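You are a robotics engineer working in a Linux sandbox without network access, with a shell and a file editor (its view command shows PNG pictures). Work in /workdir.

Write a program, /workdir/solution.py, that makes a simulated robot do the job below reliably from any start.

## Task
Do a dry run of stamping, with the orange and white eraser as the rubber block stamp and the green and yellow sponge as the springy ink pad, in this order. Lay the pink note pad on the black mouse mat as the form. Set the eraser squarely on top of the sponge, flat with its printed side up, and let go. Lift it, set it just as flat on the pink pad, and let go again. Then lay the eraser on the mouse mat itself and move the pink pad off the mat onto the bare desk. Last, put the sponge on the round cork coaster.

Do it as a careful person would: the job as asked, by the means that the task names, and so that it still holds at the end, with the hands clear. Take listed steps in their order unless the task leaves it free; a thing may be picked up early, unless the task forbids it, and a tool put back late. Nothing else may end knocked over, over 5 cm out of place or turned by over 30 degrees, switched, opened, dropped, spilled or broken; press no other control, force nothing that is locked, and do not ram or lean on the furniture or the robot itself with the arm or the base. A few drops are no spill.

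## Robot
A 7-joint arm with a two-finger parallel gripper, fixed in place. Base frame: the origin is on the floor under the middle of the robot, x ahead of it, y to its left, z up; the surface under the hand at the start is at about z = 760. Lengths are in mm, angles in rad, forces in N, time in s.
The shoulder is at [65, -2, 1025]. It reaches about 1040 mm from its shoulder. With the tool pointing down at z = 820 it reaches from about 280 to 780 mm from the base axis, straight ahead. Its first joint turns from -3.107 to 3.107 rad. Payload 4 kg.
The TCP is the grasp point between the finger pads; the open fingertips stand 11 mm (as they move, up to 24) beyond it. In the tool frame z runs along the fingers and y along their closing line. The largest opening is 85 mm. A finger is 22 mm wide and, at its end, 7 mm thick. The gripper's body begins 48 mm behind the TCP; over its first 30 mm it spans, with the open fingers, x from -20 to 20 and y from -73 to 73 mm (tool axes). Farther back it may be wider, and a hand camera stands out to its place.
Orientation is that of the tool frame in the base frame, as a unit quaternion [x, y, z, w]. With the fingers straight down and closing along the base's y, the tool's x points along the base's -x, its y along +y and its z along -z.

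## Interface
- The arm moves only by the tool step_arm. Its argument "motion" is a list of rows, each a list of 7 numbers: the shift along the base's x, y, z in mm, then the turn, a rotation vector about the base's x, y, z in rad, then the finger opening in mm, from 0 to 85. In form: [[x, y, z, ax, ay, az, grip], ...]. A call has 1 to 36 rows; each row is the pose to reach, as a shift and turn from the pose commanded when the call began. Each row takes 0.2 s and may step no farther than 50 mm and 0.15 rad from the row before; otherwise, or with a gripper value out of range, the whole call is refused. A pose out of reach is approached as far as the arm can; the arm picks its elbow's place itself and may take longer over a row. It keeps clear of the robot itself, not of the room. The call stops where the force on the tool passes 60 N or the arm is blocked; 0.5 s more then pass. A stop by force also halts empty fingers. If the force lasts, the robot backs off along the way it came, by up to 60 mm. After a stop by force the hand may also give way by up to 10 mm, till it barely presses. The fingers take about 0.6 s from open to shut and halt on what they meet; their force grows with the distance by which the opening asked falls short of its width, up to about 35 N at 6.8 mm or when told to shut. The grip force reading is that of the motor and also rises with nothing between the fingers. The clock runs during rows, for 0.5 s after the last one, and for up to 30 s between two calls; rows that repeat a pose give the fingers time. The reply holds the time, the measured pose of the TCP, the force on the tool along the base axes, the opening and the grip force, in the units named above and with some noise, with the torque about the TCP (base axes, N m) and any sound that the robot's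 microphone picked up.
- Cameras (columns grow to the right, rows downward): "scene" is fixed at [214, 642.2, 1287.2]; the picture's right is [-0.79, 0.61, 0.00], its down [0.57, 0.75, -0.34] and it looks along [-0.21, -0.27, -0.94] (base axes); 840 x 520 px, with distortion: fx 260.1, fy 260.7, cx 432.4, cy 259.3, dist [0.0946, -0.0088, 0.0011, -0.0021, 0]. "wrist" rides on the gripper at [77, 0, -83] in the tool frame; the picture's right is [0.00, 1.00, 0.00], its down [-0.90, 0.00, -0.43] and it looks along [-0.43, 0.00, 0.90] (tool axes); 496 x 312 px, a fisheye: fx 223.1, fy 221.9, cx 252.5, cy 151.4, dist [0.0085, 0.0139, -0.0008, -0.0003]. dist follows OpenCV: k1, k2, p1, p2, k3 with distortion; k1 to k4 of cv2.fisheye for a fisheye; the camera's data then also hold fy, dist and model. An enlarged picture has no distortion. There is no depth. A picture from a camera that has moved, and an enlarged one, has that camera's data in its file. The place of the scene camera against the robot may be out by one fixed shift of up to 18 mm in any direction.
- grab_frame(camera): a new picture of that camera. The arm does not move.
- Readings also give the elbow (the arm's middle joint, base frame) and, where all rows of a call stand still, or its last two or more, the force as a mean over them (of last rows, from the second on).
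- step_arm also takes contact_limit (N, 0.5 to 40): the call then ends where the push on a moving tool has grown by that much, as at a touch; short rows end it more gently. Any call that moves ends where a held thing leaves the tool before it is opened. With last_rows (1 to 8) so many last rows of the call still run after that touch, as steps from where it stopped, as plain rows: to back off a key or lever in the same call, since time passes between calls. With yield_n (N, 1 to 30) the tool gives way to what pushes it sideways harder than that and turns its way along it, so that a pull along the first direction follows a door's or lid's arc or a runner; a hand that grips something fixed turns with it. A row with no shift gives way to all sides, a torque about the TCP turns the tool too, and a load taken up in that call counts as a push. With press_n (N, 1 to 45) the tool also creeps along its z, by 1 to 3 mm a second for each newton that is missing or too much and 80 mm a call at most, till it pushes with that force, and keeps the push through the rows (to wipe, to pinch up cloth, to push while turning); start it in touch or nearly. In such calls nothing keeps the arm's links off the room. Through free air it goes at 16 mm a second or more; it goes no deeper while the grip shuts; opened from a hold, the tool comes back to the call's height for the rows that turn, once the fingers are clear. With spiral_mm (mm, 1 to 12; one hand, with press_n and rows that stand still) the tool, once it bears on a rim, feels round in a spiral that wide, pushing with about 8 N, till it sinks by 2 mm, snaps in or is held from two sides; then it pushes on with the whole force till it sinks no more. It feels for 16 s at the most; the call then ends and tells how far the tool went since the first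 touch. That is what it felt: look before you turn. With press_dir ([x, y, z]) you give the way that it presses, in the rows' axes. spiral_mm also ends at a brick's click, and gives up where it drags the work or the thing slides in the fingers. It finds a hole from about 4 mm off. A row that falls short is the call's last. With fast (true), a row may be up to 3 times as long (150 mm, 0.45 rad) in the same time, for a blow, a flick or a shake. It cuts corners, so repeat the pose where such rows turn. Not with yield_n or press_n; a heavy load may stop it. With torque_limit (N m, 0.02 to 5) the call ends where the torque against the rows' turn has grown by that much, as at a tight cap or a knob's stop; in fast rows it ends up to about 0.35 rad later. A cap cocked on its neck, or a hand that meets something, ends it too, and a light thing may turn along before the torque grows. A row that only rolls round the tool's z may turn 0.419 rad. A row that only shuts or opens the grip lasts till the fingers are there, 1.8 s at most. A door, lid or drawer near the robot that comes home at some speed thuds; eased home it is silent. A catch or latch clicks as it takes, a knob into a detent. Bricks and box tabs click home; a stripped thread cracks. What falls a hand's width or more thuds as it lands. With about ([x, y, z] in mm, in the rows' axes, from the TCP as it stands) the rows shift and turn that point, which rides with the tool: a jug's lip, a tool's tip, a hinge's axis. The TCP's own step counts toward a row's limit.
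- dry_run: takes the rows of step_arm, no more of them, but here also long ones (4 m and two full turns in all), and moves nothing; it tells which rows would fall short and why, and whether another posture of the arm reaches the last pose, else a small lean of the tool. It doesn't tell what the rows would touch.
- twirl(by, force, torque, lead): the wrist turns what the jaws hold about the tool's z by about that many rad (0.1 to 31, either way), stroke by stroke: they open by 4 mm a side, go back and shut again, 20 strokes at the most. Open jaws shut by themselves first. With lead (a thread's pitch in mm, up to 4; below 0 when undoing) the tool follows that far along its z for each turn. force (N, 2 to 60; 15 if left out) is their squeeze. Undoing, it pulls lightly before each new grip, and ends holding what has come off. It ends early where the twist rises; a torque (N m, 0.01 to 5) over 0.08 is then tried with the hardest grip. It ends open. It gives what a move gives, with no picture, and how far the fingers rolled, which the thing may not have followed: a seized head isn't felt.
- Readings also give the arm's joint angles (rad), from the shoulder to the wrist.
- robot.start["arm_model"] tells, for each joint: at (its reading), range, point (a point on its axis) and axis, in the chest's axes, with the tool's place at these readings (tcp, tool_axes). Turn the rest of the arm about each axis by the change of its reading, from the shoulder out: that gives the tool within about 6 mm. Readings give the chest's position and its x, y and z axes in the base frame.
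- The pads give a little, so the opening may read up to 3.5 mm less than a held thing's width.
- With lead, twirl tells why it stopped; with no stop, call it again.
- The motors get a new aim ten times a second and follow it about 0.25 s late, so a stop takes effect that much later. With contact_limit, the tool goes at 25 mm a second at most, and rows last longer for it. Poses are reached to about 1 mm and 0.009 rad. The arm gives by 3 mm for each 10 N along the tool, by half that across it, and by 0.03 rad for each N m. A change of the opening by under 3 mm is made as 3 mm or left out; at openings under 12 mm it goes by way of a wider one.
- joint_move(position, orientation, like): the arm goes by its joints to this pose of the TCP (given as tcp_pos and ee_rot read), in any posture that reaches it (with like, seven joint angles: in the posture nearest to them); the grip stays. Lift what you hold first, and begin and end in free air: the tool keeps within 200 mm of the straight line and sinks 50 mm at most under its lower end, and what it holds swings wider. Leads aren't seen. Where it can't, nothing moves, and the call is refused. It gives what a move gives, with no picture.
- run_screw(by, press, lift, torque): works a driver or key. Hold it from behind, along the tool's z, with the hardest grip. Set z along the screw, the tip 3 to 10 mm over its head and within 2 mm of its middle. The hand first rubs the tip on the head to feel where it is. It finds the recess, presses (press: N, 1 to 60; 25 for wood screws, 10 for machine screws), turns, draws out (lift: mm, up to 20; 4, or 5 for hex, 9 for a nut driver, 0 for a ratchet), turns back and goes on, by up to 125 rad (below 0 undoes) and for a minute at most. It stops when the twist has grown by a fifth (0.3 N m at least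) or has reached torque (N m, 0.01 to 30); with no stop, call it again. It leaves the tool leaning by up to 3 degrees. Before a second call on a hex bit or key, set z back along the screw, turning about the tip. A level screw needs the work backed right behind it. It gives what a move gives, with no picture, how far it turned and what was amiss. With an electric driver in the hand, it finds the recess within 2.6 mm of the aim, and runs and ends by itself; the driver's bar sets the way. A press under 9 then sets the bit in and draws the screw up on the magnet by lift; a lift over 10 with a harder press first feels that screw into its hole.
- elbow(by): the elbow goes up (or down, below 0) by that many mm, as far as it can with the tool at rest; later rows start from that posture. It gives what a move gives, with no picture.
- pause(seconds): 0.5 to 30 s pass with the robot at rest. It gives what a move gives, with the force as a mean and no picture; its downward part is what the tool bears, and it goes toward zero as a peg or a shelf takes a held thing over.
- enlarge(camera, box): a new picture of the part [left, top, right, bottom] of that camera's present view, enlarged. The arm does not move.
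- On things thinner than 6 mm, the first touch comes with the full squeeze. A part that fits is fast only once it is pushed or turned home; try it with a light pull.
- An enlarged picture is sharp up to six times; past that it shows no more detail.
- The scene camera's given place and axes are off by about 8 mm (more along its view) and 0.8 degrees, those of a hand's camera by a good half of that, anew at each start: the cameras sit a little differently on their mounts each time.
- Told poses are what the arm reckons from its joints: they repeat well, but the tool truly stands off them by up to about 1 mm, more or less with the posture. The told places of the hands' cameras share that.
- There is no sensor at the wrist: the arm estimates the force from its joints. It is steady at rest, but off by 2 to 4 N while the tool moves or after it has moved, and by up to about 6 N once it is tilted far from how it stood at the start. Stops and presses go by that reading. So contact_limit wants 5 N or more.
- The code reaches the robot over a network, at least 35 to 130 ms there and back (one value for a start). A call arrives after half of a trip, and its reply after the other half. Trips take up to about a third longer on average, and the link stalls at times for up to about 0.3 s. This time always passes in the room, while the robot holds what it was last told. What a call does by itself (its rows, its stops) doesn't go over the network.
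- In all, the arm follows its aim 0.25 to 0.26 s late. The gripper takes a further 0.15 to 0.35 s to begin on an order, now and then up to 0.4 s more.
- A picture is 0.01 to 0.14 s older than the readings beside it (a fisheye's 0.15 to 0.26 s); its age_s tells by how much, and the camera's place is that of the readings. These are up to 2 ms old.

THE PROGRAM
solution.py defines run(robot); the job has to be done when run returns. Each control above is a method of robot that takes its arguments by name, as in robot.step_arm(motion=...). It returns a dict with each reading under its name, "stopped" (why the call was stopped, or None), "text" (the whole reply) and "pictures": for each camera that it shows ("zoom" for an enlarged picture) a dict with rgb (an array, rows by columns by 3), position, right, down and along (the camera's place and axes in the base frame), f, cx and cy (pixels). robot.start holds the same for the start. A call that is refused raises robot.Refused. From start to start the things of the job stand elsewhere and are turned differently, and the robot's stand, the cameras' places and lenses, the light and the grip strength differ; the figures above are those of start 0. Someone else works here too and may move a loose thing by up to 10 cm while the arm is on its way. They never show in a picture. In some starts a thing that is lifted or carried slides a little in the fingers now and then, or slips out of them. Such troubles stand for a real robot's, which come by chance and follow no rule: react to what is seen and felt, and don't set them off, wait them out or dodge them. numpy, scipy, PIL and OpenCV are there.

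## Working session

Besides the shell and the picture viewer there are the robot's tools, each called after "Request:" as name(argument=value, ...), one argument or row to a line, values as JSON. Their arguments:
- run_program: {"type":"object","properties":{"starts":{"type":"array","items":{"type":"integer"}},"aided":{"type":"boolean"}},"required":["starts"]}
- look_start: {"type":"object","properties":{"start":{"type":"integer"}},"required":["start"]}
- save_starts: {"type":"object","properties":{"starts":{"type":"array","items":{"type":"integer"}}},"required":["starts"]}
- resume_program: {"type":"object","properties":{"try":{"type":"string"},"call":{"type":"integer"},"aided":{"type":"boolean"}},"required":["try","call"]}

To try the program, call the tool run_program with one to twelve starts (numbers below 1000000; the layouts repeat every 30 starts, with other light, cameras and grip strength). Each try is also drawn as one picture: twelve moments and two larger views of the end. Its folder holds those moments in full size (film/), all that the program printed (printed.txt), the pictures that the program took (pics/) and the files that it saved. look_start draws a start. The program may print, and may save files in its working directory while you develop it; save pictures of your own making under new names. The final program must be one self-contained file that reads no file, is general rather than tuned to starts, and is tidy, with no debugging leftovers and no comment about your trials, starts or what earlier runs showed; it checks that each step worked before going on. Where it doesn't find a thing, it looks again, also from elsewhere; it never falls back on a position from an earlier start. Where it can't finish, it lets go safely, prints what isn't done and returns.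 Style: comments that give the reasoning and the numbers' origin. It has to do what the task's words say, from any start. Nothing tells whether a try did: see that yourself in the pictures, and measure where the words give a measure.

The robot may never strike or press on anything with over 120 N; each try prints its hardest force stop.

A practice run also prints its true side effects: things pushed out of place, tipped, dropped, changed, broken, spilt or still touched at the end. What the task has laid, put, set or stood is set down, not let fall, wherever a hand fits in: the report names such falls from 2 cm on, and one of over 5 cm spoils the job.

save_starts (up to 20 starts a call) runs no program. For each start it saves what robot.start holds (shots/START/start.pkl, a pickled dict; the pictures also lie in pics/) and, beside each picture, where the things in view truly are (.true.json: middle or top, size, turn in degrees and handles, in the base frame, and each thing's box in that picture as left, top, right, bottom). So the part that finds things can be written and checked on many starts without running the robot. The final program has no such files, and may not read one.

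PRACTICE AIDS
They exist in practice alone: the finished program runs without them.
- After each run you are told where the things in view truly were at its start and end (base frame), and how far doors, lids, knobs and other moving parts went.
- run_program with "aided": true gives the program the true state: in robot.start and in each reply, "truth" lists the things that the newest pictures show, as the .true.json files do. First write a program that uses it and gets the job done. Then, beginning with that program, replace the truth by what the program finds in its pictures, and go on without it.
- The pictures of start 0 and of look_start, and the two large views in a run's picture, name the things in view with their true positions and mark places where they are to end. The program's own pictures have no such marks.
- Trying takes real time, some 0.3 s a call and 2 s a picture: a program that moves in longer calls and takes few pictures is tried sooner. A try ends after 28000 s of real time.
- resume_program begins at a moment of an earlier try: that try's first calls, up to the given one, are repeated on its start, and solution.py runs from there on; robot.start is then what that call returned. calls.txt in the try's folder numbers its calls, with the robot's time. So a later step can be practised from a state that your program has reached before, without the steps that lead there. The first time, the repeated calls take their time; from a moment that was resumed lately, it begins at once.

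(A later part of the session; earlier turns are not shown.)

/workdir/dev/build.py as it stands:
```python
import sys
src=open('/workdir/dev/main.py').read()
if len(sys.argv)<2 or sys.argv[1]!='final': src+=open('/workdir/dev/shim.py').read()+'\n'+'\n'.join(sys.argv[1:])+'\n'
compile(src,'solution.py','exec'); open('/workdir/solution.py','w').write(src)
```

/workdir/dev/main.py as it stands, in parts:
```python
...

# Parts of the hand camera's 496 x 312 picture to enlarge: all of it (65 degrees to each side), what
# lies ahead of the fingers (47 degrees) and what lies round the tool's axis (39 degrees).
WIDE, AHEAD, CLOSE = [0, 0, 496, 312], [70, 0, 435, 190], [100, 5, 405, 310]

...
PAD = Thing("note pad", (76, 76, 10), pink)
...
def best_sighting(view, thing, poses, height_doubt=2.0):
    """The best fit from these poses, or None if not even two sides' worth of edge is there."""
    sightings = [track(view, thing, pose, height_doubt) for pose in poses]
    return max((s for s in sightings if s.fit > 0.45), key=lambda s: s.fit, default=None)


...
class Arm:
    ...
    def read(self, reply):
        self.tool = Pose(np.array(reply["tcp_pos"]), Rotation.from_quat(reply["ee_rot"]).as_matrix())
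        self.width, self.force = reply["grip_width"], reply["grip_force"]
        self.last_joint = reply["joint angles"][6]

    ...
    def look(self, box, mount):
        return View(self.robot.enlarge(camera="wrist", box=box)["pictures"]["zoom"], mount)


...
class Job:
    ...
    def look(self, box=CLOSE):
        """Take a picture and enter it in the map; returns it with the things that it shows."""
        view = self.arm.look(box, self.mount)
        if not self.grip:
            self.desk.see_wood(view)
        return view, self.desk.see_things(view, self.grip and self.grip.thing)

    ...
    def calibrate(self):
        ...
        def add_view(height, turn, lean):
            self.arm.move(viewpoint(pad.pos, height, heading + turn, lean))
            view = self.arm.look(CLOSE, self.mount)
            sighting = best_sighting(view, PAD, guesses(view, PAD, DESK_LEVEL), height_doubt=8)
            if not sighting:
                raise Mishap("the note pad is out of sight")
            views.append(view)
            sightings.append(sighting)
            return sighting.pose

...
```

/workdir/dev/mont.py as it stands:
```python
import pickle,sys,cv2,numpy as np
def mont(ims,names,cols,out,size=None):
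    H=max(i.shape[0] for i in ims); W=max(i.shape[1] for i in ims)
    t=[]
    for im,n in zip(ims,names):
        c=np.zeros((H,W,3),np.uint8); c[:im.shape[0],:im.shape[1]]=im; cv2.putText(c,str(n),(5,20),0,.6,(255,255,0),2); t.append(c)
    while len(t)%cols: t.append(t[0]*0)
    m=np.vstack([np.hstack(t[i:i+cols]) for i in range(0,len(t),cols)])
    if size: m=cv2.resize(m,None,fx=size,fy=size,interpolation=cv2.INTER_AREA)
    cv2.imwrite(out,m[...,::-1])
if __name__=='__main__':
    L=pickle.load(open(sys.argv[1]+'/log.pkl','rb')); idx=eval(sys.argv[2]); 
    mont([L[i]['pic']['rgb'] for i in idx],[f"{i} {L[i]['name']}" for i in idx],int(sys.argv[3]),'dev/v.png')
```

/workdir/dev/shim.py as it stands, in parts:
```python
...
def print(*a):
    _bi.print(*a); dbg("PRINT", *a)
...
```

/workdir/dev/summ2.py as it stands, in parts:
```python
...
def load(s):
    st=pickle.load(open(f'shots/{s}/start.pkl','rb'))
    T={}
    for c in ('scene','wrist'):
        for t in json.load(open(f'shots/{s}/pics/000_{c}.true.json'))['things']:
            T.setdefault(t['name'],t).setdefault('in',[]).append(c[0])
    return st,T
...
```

```bash
cd /workdir; cut -c1-230 runs/007_start2/out.txt | head -120; cat > dev/maps.py <<'E'
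import pickle,sys,cv2,numpy as np
sys.path.insert(0,'/workdir/dev')
from mont import mont
def draw(m):
    h=m['h'].astype(int); im=np.zeros(h.shape+(3,),np.uint8)
    for lo,c in [(0,(200,170,100)),(2,(60,60,60)),(5,(120,200,200)),(8,(255,120,200)),(11,(255,120,0)),(20,(90,90,200)),(34,(0,160,0)),(40,(200,40,40)),(100,(0,0,0))]: im[h>=lo]=c
    im[:,:50]//=3
    for i,j in m['path']: cv2.circle(im,(int(j),int(i)),1,(255,255,255),-1)
    return np.ascontiguousarray(np.rot90(im[100:680,30:260]))
if __name__=='__main__':
    ims=[];n=[]
    for r in sys.argv[2:]:
        M=pickle.load(open(r+'/maps.pkl','rb'))
        for i in eval(sys.argv[1]):
            if -len(M)<=i<len(M): ims.append(draw(M[i])); n.append(f"{r.split('_')[-1]} {i} {M[i]['name']}")
    mont(ims,n,3,'dev/v2.png')
E
python3 dev/maps.py "[0,1,2]" runs/007_start2 runs/007_start9; python3 dev/mont.py runs/007_start2 "range(16)" 4; python3 -c "
import cv2;i=cv2.imread('dev/v.png');cv2.imwrite('dev/v.png',cv2.resize(i,None,fx=.75,fy=.75,interpolation=cv2.INTER_AREA))"
```

```text
  [1] t=1 calibrate/sight_pad rows=3 z=1020.7 w=85.1 f=0.1 F=[1.0, -1.1, -0.1] q6,7=[1.213, 2.656] 
  [2] t=6 calibrate/sight_pad rows=24 z=1019.3 w=85.1 f=0.0 F=[-0.2, -0.4, -0.9] q6,7=[0.721, 0.436] 
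  [3] PIC 0 calibrate/sight_pad
  [4] t=14 survey/calibrate rows=10 z=927.4 w=85.1 f=0.0 F=[-0.5, -0.7, -1.0] q6,7=[1.192, -1.859] 
  [5] PIC 1 survey/calibrate
  [6] t=19 survey/calibrate rows=26 z=851.4 w=85.1 f=0.1 F=[0.4, -1.3, 0.4] q6,7=[1.117, 1.312] 
  [7] PIC 2 survey/calibrate
  [8] t=23 survey/calibrate rows=14 z=851.7 w=85.1 f=0.0 F=[0.1, -0.5, -1.9] q6,7=[0.087, -0.297] 
  [9] PIC 3 survey/calibrate
  [10] t=25 survey/calibrate rows=5 z=812.1 w=20.0 f=0.1 F=[-0.2, -1.5, -0.2] q6,7=[0.813, -0.206] 
  [11] t=28 survey/calibrate rows=18 z=794.2 w=20.0 f=0.0 F=[-0.3, -1.9, 1.1] q6,7=[0.77, -0.215] stopped in row 12: the force on the tool changed by as much as was asked; the commanded pose now lies on the row's line, as far alon
  [12] t=29 survey/calibrate rows=4 z=854.4 w=20.0 f=0.0 F=[0.1, -1.9, -1.3] q6,7=[0.911, -0.19] 
  [13] t=30 survey/calibrate rows=2 z=876.3 w=85.1 f=0.0 F=[0.0, 0.0, -1.7] q6,7=[1.011, -0.169] 
  [14] PIC 4 survey/calibrate
    mount [-0.2  5.5 -1.1] [-0.17 -0.11  0.07] level 760.4  err=[ 0.4 -0.4  0.4] tilt=0
  [15] t=32 survey rows=5 z=972.1 w=85.1 f=0.1 F=[-0.3, -0.3, -1.4] q6,7=[0.504, -0.162] 
  [16] PIC 5 survey
  [17] t=33 survey rows=2 z=952.1 w=85.1 f=0.1 F=[-0.3, -0.6, -1.0] q6,7=[0.445, -0.332] 
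  [18] PIC 6 survey
  [19] PIC 7 survey
      sees (0.6s) sponge [296. 239.   3.] yaw=-178 err=[-1.9  4.2  0.4] tilt=None; note pad [ 0. 44. -0.] yaw=90 err=[ 0.9 -0.2  0.3] tilt=0; eraser [-219.   15.   -0.] yaw=-10 err=[ 1.1 -0.5  0.4] tilt=0
  [20] t=37 transfer/survey_mat rows=8 z=952.3 w=85.1 f=0.2 F=[-0.1, -1.1, -1.5] q6,7=[0.529, 0.571] 
  [21] PIC 8 transfer/survey_mat
      sees (0.5s) sponge [301. 237.   3.] yaw=178 err=[-0.1 -0.8  0.5] tilt=None; note pad [ 2. 44. -0.] yaw=180 err=[ 1.7 -1.3  0.3] tilt=0
  [22] t=39 transfer/survey_mat rows=5 z=952.4 w=85.1 f=0.1 F=[-0.6, -1.8, 0.1] q6,7=[0.684, 0.288] 
  [23] PIC 9 transfer/survey_mat
      sees (0.3s) sponge [298. 237.   3.] yaw=-179 err=[-1.5  0.8  0.5] tilt=None
    plan (0.1s) note pad->mouse mat width=76.0 lean=0.00 toolyaw=90 place=[272.  86.   3.] yaw=-180 stretch=595
  [24] t=42 transfer/pick rows=8 z=870.4 w=85.1 f=0.1 F=[0.6, -0.7, -0.3] q6,7=[0.953, -0.185] 
  [25] t=46 transfer/pick rows=16 z=797.6 w=85.1 f=0.1 F=[-0.7, -0.9, -0.8] q6,7=[0.778, -0.194] 
  [26] PIC 10 transfer/pick
      sees (0.2s) note pad [-0. 43.  0.] yaw=90 err=[-0.1 -0.8  0.4] tilt=0
  [27] t=47 transfer/pick rows=2 z=798.2 w=85.1 f=0.1 F=[0.2, -0.4, -1.0] q6,7=[0.777, -0.197] 
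  [28] t=50 transfer/pick rows=9 z=774.9 w=85.1 f=0.2 F=[0.0, -2.5, -0.3] q6,7=[0.719, -0.209] 
  [29] t=51 transfer/pick rows=1 z=775.2 w=76.0 f=18.8 F=[0.5, -1.9, 0.2] q6,7=[0.719, -0.209] 
  [30] t=52 transfer/pick rows=3 z=787.1 w=76.0 f=19.1 F=[0.3, -0.3, -2.0] q6,7=[0.745, -0.209] 
  [31] t=57 bring/carry rows=23 z=794.6 w=76.0 f=18.9 F=[0.2, -2.3, -1.7] q6,7=[0.974, 0.286] 
  [32] t=60 transfer/set_down rows=13 z=778.2 w=76.0 f=18.8 F=[0.7, -0.5, -0.3] q6,7=[0.937, 0.286] stopped in row 12: the force on the tool changed by as much as was asked; the commanded pose now lies on the row's line, as far al
  [33] t=62 transfer/set_down rows=1 z=778.1 w=85.1 f=0.0 F=[1.2, -0.8, -0.8] q6,7=[0.937, 0.293] 
  [34] t=63 transfer/set_down rows=5 z=868.3 w=85.1 f=0.0 F=[0.8, -0.9, -1.3] q6,7=[1.129, 0.304] 
  [35] PIC 11 transfer
      sees (0.2s) note pad [273.  87.   3.] yaw=90 err=[ 0.7 -0.4  0.5] tilt=0
    plan (0.1s) eraser->sponge width=62.0 lean=0.45 toolyaw=91 place=[298. 237.  35.] yaw=1 stretch=619
  [36] t=67 transfer/pick rows=14 z=870.5 w=78.1 f=0.1 F=[-0.4, -1.3, -1.9] q6,7=[0.501, -1.347] 
  [37] t=71 transfer/pick rows=17 z=806.0 w=78.1 f=0.1 F=[-1.2, -1.0, -1.3] q6,7=[0.342, -1.344] 
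  [38] PIC 12 transfer/pick
      sees (0.2s) eraser [-220.   14.    0.] yaw=-9 err=[-0.2 -0.2  0.4] tilt=0
  [39] t=73 transfer/pick rows=2 z=807.0 w=78.1 f=0.1 F=[-1.3, -0.8, -1.3] q6,7=[0.312, -1.349] 
  [40] t=75 transfer/pick rows=10 z=782.2 w=78.1 f=0.0 F=[-0.1, -1.8, -0.9] q6,7=[0.262, -1.375] 
  [41] t=77 transfer/pick rows=1 z=782.5 w=62.4 f=19.1 F=[-0.3, -2.1, -1.0] q6,7=[0.26, -1.374] 
  [42] t=78 transfer/pick rows=3 z=794.7 w=62.4 f=18.6 F=[-1.2, -1.1, -1.8] q6,7=[0.293, -1.358] 
  [43] t=85 bring/carry rows=29 z=807.4 w=62.4 f=19.7 F=[-1.1, -1.9, -2.1] q6,7=[0.422, -0.337] 
  [44] PIC 13 transfer/bring
      sees (0.3s) sponge [299. 235.   3.] yaw=-180 err=[-2.5 -0.7  0.4] tilt=None
    plan (0.1s) eraser->sponge width=62.0 lean=0.45 toolyaw=90 place=[299. 235.  35.] yaw=0 stretch=617
  [45] t=88 bring/carry rows=10 z=829.2 w=62.1 f=18.7 F=[-0.9, -1.3, -1.5] q6,7=[0.777, -0.052] 
  [46] PIC 14 transfer/bring
      sees (0.2s) 
  [47] t=91 bring/carry rows=9 z=808.5 w=62.1 f=19.3 F=[-0.5, -0.7, -2.2] q6,7=[0.499, -0.171] 
  [48] PIC 15 transfer/bring
      sees (0.5s) sponge [299. 235.   3.] yaw=-180 err=[-2.7 -1.3  0.4] tilt=None
    plan (0.1s) eraser->sponge width=62.0 lean=0.45 toolyaw=90 place=[299. 235.  35.] yaw=0 stretch=617
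  [49] t=94 bring/carry rows=10 z=829.0 w=62.1 f=18.8 F=[0.5, -1.0, -1.6] q6,7=[0.77, -0.066] 
  [50] t=96 transfer/set_down rows=8 z=817.0 w=62.1 f=18.8 F=[0.0, -0.6, -0.4] q6,7=[0.759, -0.054] 
  [51] t=98 transfer/set_down rows=1 z=817.1 w=78.1 f=0.1 F=[0.0, -0.6, -1.0] q6,7=[0.759, -0.054] 
  [52] t=99 transfer/set_down rows=5 z=898.0 w=78.1 f=0.1 F=[0.0, 0.2, -2.4] q6,7=[0.848, -0.051] 
  [53] PIC 16 transfer
      sees (0.4s) sponge [299. 239.   3.] yaw=-180 err=[-0.1  1.3  0.4] tilt=None; note pad [271.  87.   3.] yaw=90 err=[-0.2  0.7  0.4] tilt=0; eraser [299. 234.  35.] yaw=-1 err=[-0.7  1.4  0.5] tilt=0
PRINT Mishap: the eraser's printed side is not up
  [54] t=101 find/look_over rows=4 z=885.8 w=78.1 f=0.1 F=[-0.6, 0.2, -0.9] q6,7=[0.771, -0.536] 
  [55] PIC 17 find/look_over
      sees (0.3s) sponge [299. 239.   3.] yaw=-180 err=[-0.2  1.3  0.4] tilt=None; note pad [271.  86.   3.] yaw=-180 err=[-0.5  0.2  0.4] tilt=0; eraser [299. 234.  35.] yaw=-0 err=[-0.6  1.3  0.5] tilt=0
  [56] t=102 find/look_over rows=2 z=917.4 w=78.1 f=0.1 F=[0.3, 0.3, -1.6] q6,7=[0.836, -0.511] 
  [57] PIC 18 find/look_over
      sees (0.5s) sponge [300. 239.   3.] yaw=-180 err=[0.4 1.2 0.4] tilt=None; note pad [271.  87.   3.] yaw=90 err=[-0.   0.4  0.4] tilt=0; eraser [299. 234.  35.] yaw=-1 err=[-0.3  1.3  0.5] tilt=0
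    plan (0.1s) eraser->sponge width=62.0 lean=0.45 toolyaw=90 place=[300. 239.  35.] yaw=0 stretch=620
  [58] t=104 transfer/pick rows=4 z=870.2 w=78.1 f=0.0 F=[-0.9, -0.7, -0.8] q6,7=[0.801, -0.086] 
  [59] t=107 transfer/pick rows=9 z=841.8 w=78.1 f=0.0 F=[0.5, -0.6, -0.9] q6,7=[0.792, -0.072] 
  [60] PIC 19 transfer/pick
      sees (0.4s) eraser [299. 234.  35.] yaw=-1 err=[-0.6  0.6  0.5] tilt=0
  [61] t=108 transfer/pick rows=2 z=841.6 w=78.1 f=0.1 F=[0.2, -0.4, -2.1] q6,7=[0.791, -0.068] 
  [62] t=111 transfer/pick rows=9 z=818.0 w=78.1 f=0.0 F=[-1.2, -1.4, -1.6] q6,7=[0.744, -0.08] 
  [63] t=112 transfer/pick rows=1 z=818.2 w=62.1 f=19.4 F=[-1.6, -0.3, -0.3] q6,7=[0.744, -0.086] 
  [64] t=114 transfer/pick rows=3 z=830.1 w=62.1 f=18.7 F=[0.5, 0.2, -1.8] q6,7=[0.771, -0.08] 
  [65] PIC 20 transfer/bring
      sees (0.2s) 
    plan (0.1s) eraser->sponge width=62.0 lean=0.45 toolyaw=90 place=[300. 239.  35.] yaw=0 stretch=620
  [66] t=116 bring/carry rows=2 z=828.9 w=62.1 f=19.4 F=[-0.6, -0.9, -1.4] q6,7=[0.785, -0.054] 
  [67] PIC 21 transfer/bring
      sees (0.1s) 
  [68] t=118 bring/carry rows=9 z=808.6 w=62.1 f=19.1 F=[0.4, 0.0, -1.8] q6,7=[0.499, -0.192] 
  [69] PIC 22 transfer/bring
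      sees (0.5s) sponge [300. 235.   3.] yaw=-180 err=[-3.  -2.3  0.4] tilt=None
    plan (0.1s) eraser->sponge width=62.0 lean=0.45 toolyaw=90 place=[300. 235.  35.] yaw=0 stretch=617
  [70] t=122 bring/carry rows=9 z=829.1 w=62.1 f=18.7 F=[-1.4, -0.2, -2.2] q6,7=[0.778, -0.059] 
  [71] t=124 transfer/set_down rows=8 z=817.9 w=62.1 f=19.3 F=[0.0, -2.2, 0.7] q6,7=[0.757, -0.052] 
  [72] t=125 transfer/set_down rows=1 z=816.3 w=78.1 f=0.0 F=[0.3, -2.3, -0.6] q6,7=[0.754, -0.054] 
  [73] t=127 transfer/set_down rows=5 z=897.7 w=78.1 f=0.0 F=[-0.8, -0.4, -1.6] q6,7=[0.84, -0.023] 
  [74] PIC 23 transfer
      sees (0.4s) sponge [301. 239.   3.] yaw=-180 err=[0.2 0.3 0.4] tilt=None; note pad [271.  87.   3.] yaw=90 err=[-0.1  0.5  0.4] tilt=0; eraser [300. 236.  35.] yaw=1 err=[-0.2  1.3  0.5] tilt=0
PRINT Mishap: the eraser's printed side is not up
  [75] t=129 find/look_over rows=4 z=885.8 w=78.1 f=0.0 F=[0.4, -0.9, -1.2] q6,7=[0.782, -0.541] 
  [76] PIC 24 find/look_over
      sees (0.3s) sponge [301. 238.   3.] yaw=180 err=[-0.1 -0.3  0.4] tilt=None; note pad [272.  86.   3.] yaw=180 err=[-0.3 -0.4  0.4] tilt=0; eraser [301. 235.  35.] yaw=1 err=[-0.2  0.2  0.5] tilt=0
  [77] t=130 find/look_over rows=2 z=916.7 w=78.1 f=0.1 F=[-1.3, 0.1, -1.8] q6,7=[0.836, -0.503] 
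  [78] PIC 25 find/look_over
      sees (0.5s) sponge [301. 239.   3.] yaw=-180 err=[-0.1  0.1  0.4] tilt=None; note pad [271.  86.   3.] yaw=90 err=[-0.4  0.2  0.4] tilt=0; eraser [300. 235.  35.] yaw=1 err=[-0.6  1.1  0.5] tilt=0
    plan (0.1s) eraser->sponge width=62.0 lean=0.45 toolyaw=90 place=[301. 239.  35.] yaw=0 stretch=621
  [79] t=132 transfer/pick rows=4 z=870.9 w=78.1 f=0.0 F=[-0.4, -0.5, -1.0] q6,7=[0.808, -0.044] 
  [80] t=134 transfer/pick rows=9 z=841.2 w=78.1 f=0.0 F=[-0.1, -0.4, 0.1] q6,7=[0.817, -0.026] 
  [81] PIC 26 transfer/pick
      sees (0.4s) sponge [301. 238.   3.] yaw=180 err=[-0.3  0.1  0.4] tilt=None; eraser [301. 235.  35.] yaw=0 err=[-0.5  0.5  0.5] tilt=0
  [82] t=136 transfer/pick rows=2 z=841.4 w=78.1 f=0.1 F=[-1.3, -0.2, -0.4] q6,7=[0.803, -0.04] 
  [83] t=138 transfer/pick rows=9 z=818.0 w=78.1 f=0.0 F=[0.9, -0.6, -1.5] q6,7=[0.759, -0.049] 
  [84] t=140 transfer/pick rows=1 z=818.4 w=62.1 f=18.5 F=[0.2, 0.0, -1.3] q6,7=[0.761, -0.049] 
  [85] t=141 transfer/pick rows=3 z=830.0 w=62.1 f=18.2 F=[-0.2, -0.4, -1.9] q6,7=[0.782, -0.04] 
  [86] PIC 27 transfer/bring
      sees (0.2s) 
    plan (0.1s) eraser->sponge width=62.0 lean=0.45 toolyaw=90 place=[301. 238.  35.] yaw=-0 stretch=620
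  [87] t=143 bring/carry rows=2 z=830.0 w=62.1 f=18.8 F=[0.1, -0.2, -2.1] q6,7=[0.782, -0.051] 
```

View /workdir/dev/v.png

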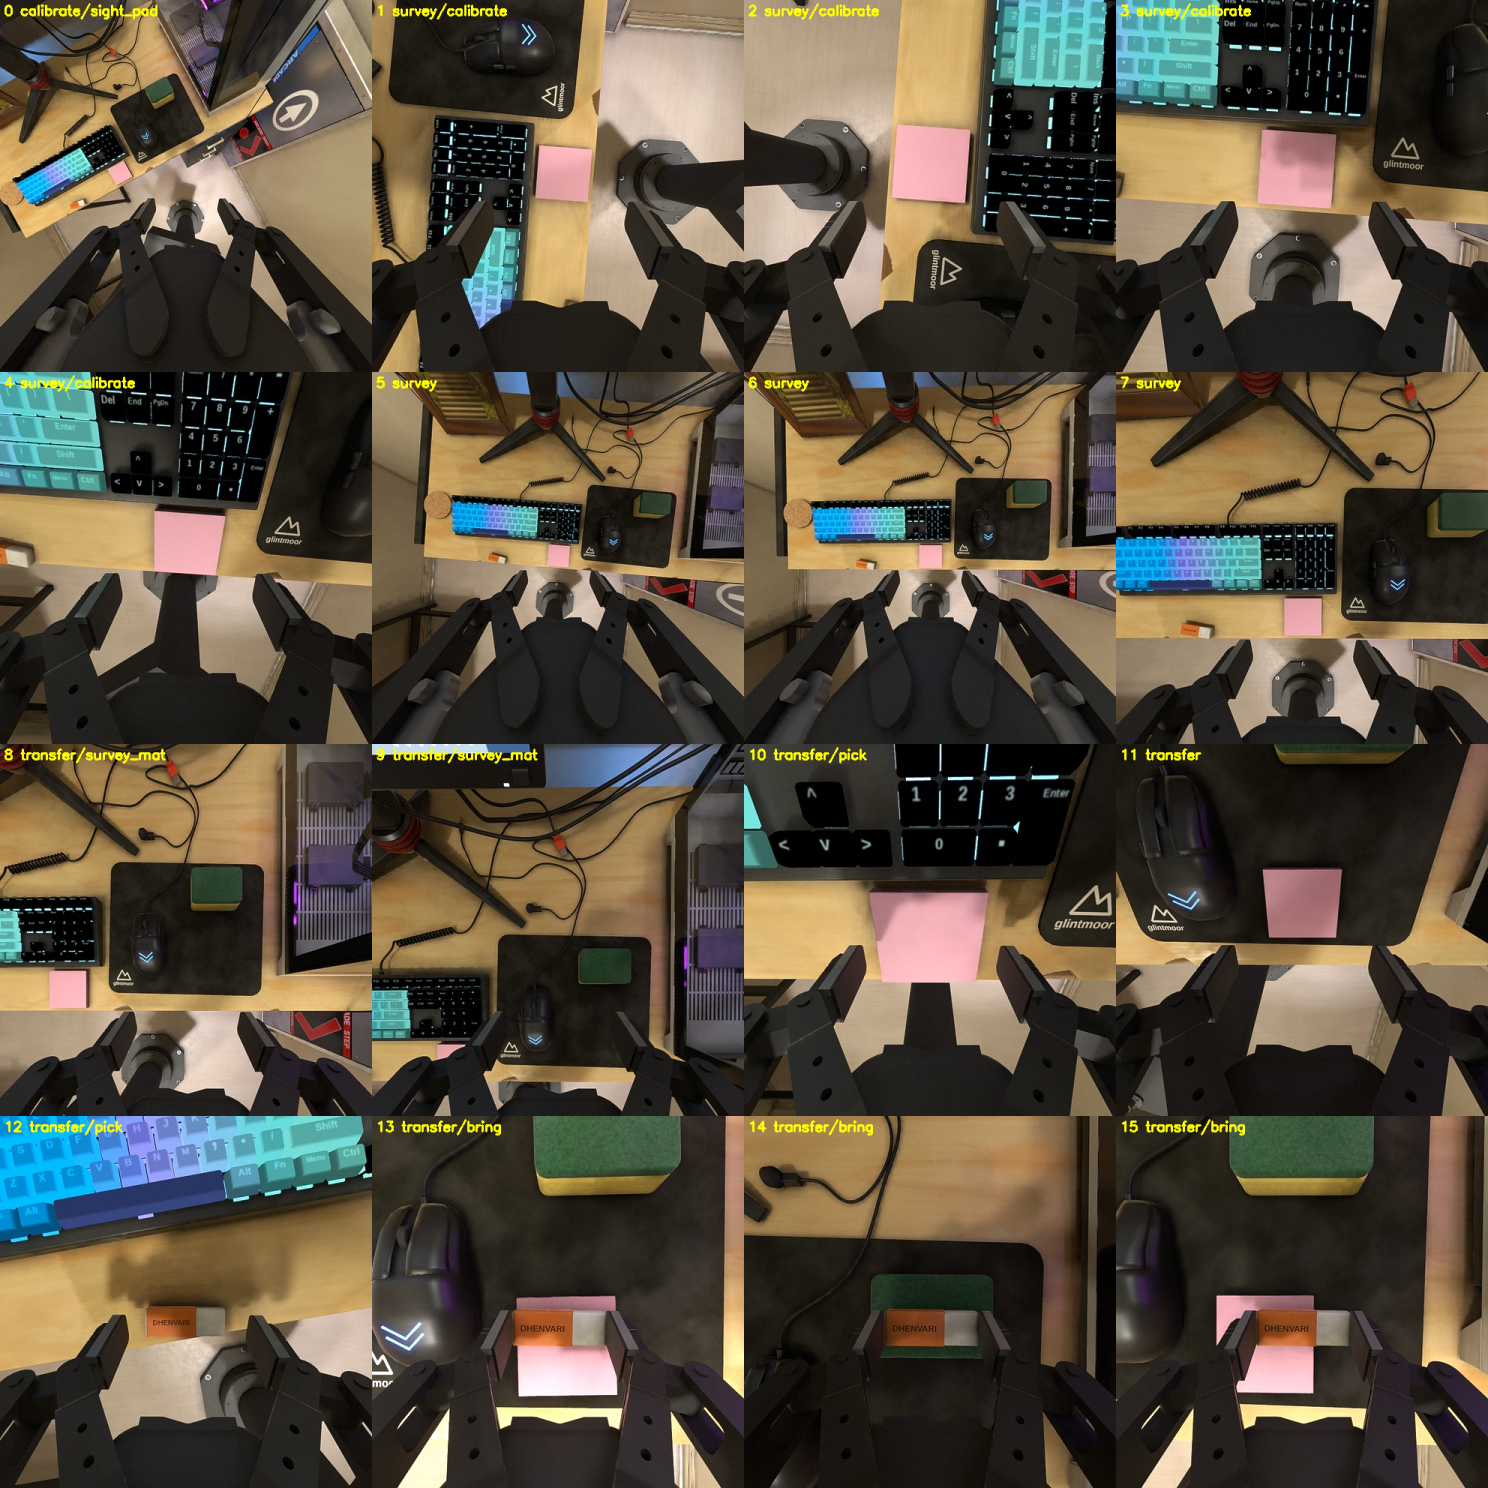

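View /workdir/dev/v2.png

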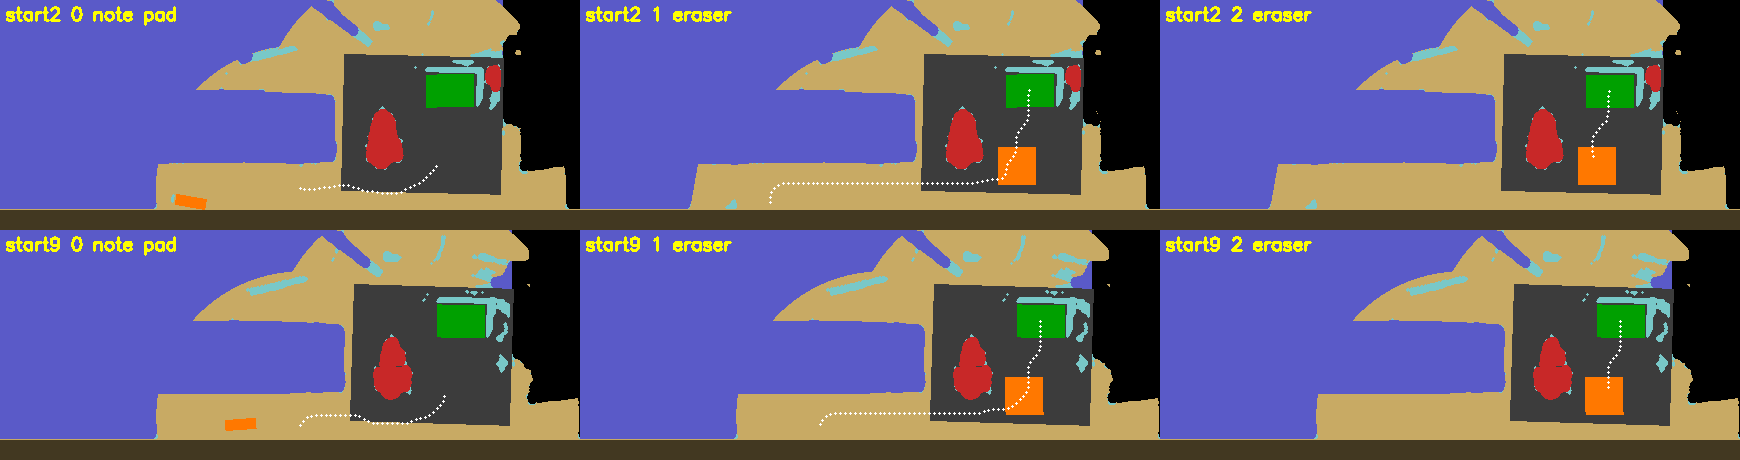

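```bash
cd /workdir; python3 - <<'E'
import pickle,numpy as np
for r in ('runs/007_start2','runs/007_start9'):
    L=pickle.load(open(r+'/log.pkl','rb')); last=None
    for i,l in enumerate(L):
        for t in l['truth']:
            if t['name']=='computer mouse' and (t['centre'],t['yaw'])!=last: last=(t['centre'],t['yaw']); print(r,i,l['name'],last)
    print([ (l['box'],round(l['pic']['f']),round(l['pic']['cx']),round(l['pic']['cy'])) for l in L[4:9]])
E
sed -i 's/view = self.arm.look(CLOSE, self.mount)\n            sighting/XX/' dev/main.py
python3 - <<'E'
s=open('/workdir/dev/main.py').read()
s=s.replace('''# Parts of the hand camera's 496 x 312 picture to enlarge: all of it (65 degrees to each side), what
# lies ahead of the fingers (47 degrees) and what lies round the tool's axis (39 degrees).
WIDE, AHEAD, CLOSE = [0, 0, 496, 312], [70, 0, 435, 190], [100, 5, 405, 310]''','''# Parts of the hand camera's 496 x 312 picture to enlarge: all of it, what lies ahead of the fingers,
# what lies about them, and the very middle.
WIDE, AHEAD, CLOSE, NARROW = [0, 0, 496, 312], [70, 0, 435, 190], [115, 15, 390, 290], [160, 60, 345, 245]''')
s=s.replace('''            view = self.arm.look(CLOSE, self.mount)
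            sighting = best_sighting(view, PAD''','''            view = self.arm.look(NARROW, self.mount)
            sighting = best_sighting(view, PAD''')
open('/workdir/dev/main.py','w').write(s)
E
python3 dev/build.py 'def _t(self,*a,**k): self.survey_mat(); ERASER in self.desk.poses or self.find(ERASER); self.find(COASTER)' 'Job.transfer=_t' 'STEPS=STEPS[:1]' 'ATTEMPTS=1'
```

```text
runs/007_start2 0 calibrate/sight_pad ([568.0, 329.0, 783.0], -45.0)
runs/007_start2 11 transfer ([569.0, 330.0, 783.0], -44.0)
[([100, 5, 405, 310], 246, 248, 234), ([0, 0, 496, 312], 116, 248, 248), ([0, 0, 496, 312], 116, 248, 248), ([70, 0, 435, 190], 190, 248, 330), ([70, 0, 435, 190], 190, 248, 330)]
runs/007_start9 0 calibrate/sight_pad ([498.0, 259.0, 783.0], -45.0)
runs/007_start9 11 transfer ([506.0, 263.0, 783.0], -40.0)
runs/007_start9 34 find/look_over ([503.0, 261.0, 783.0], -39.0)
[([100, 5, 405, 310], 246, 248, 234), ([0, 0, 496, 312], 116, 248, 248), ([0, 0, 496, 312], 116, 248, 248), ([70, 0, 435, 190], 190, 248, 330), ([70, 0, 435, 190], 190, 248, 330)]
```

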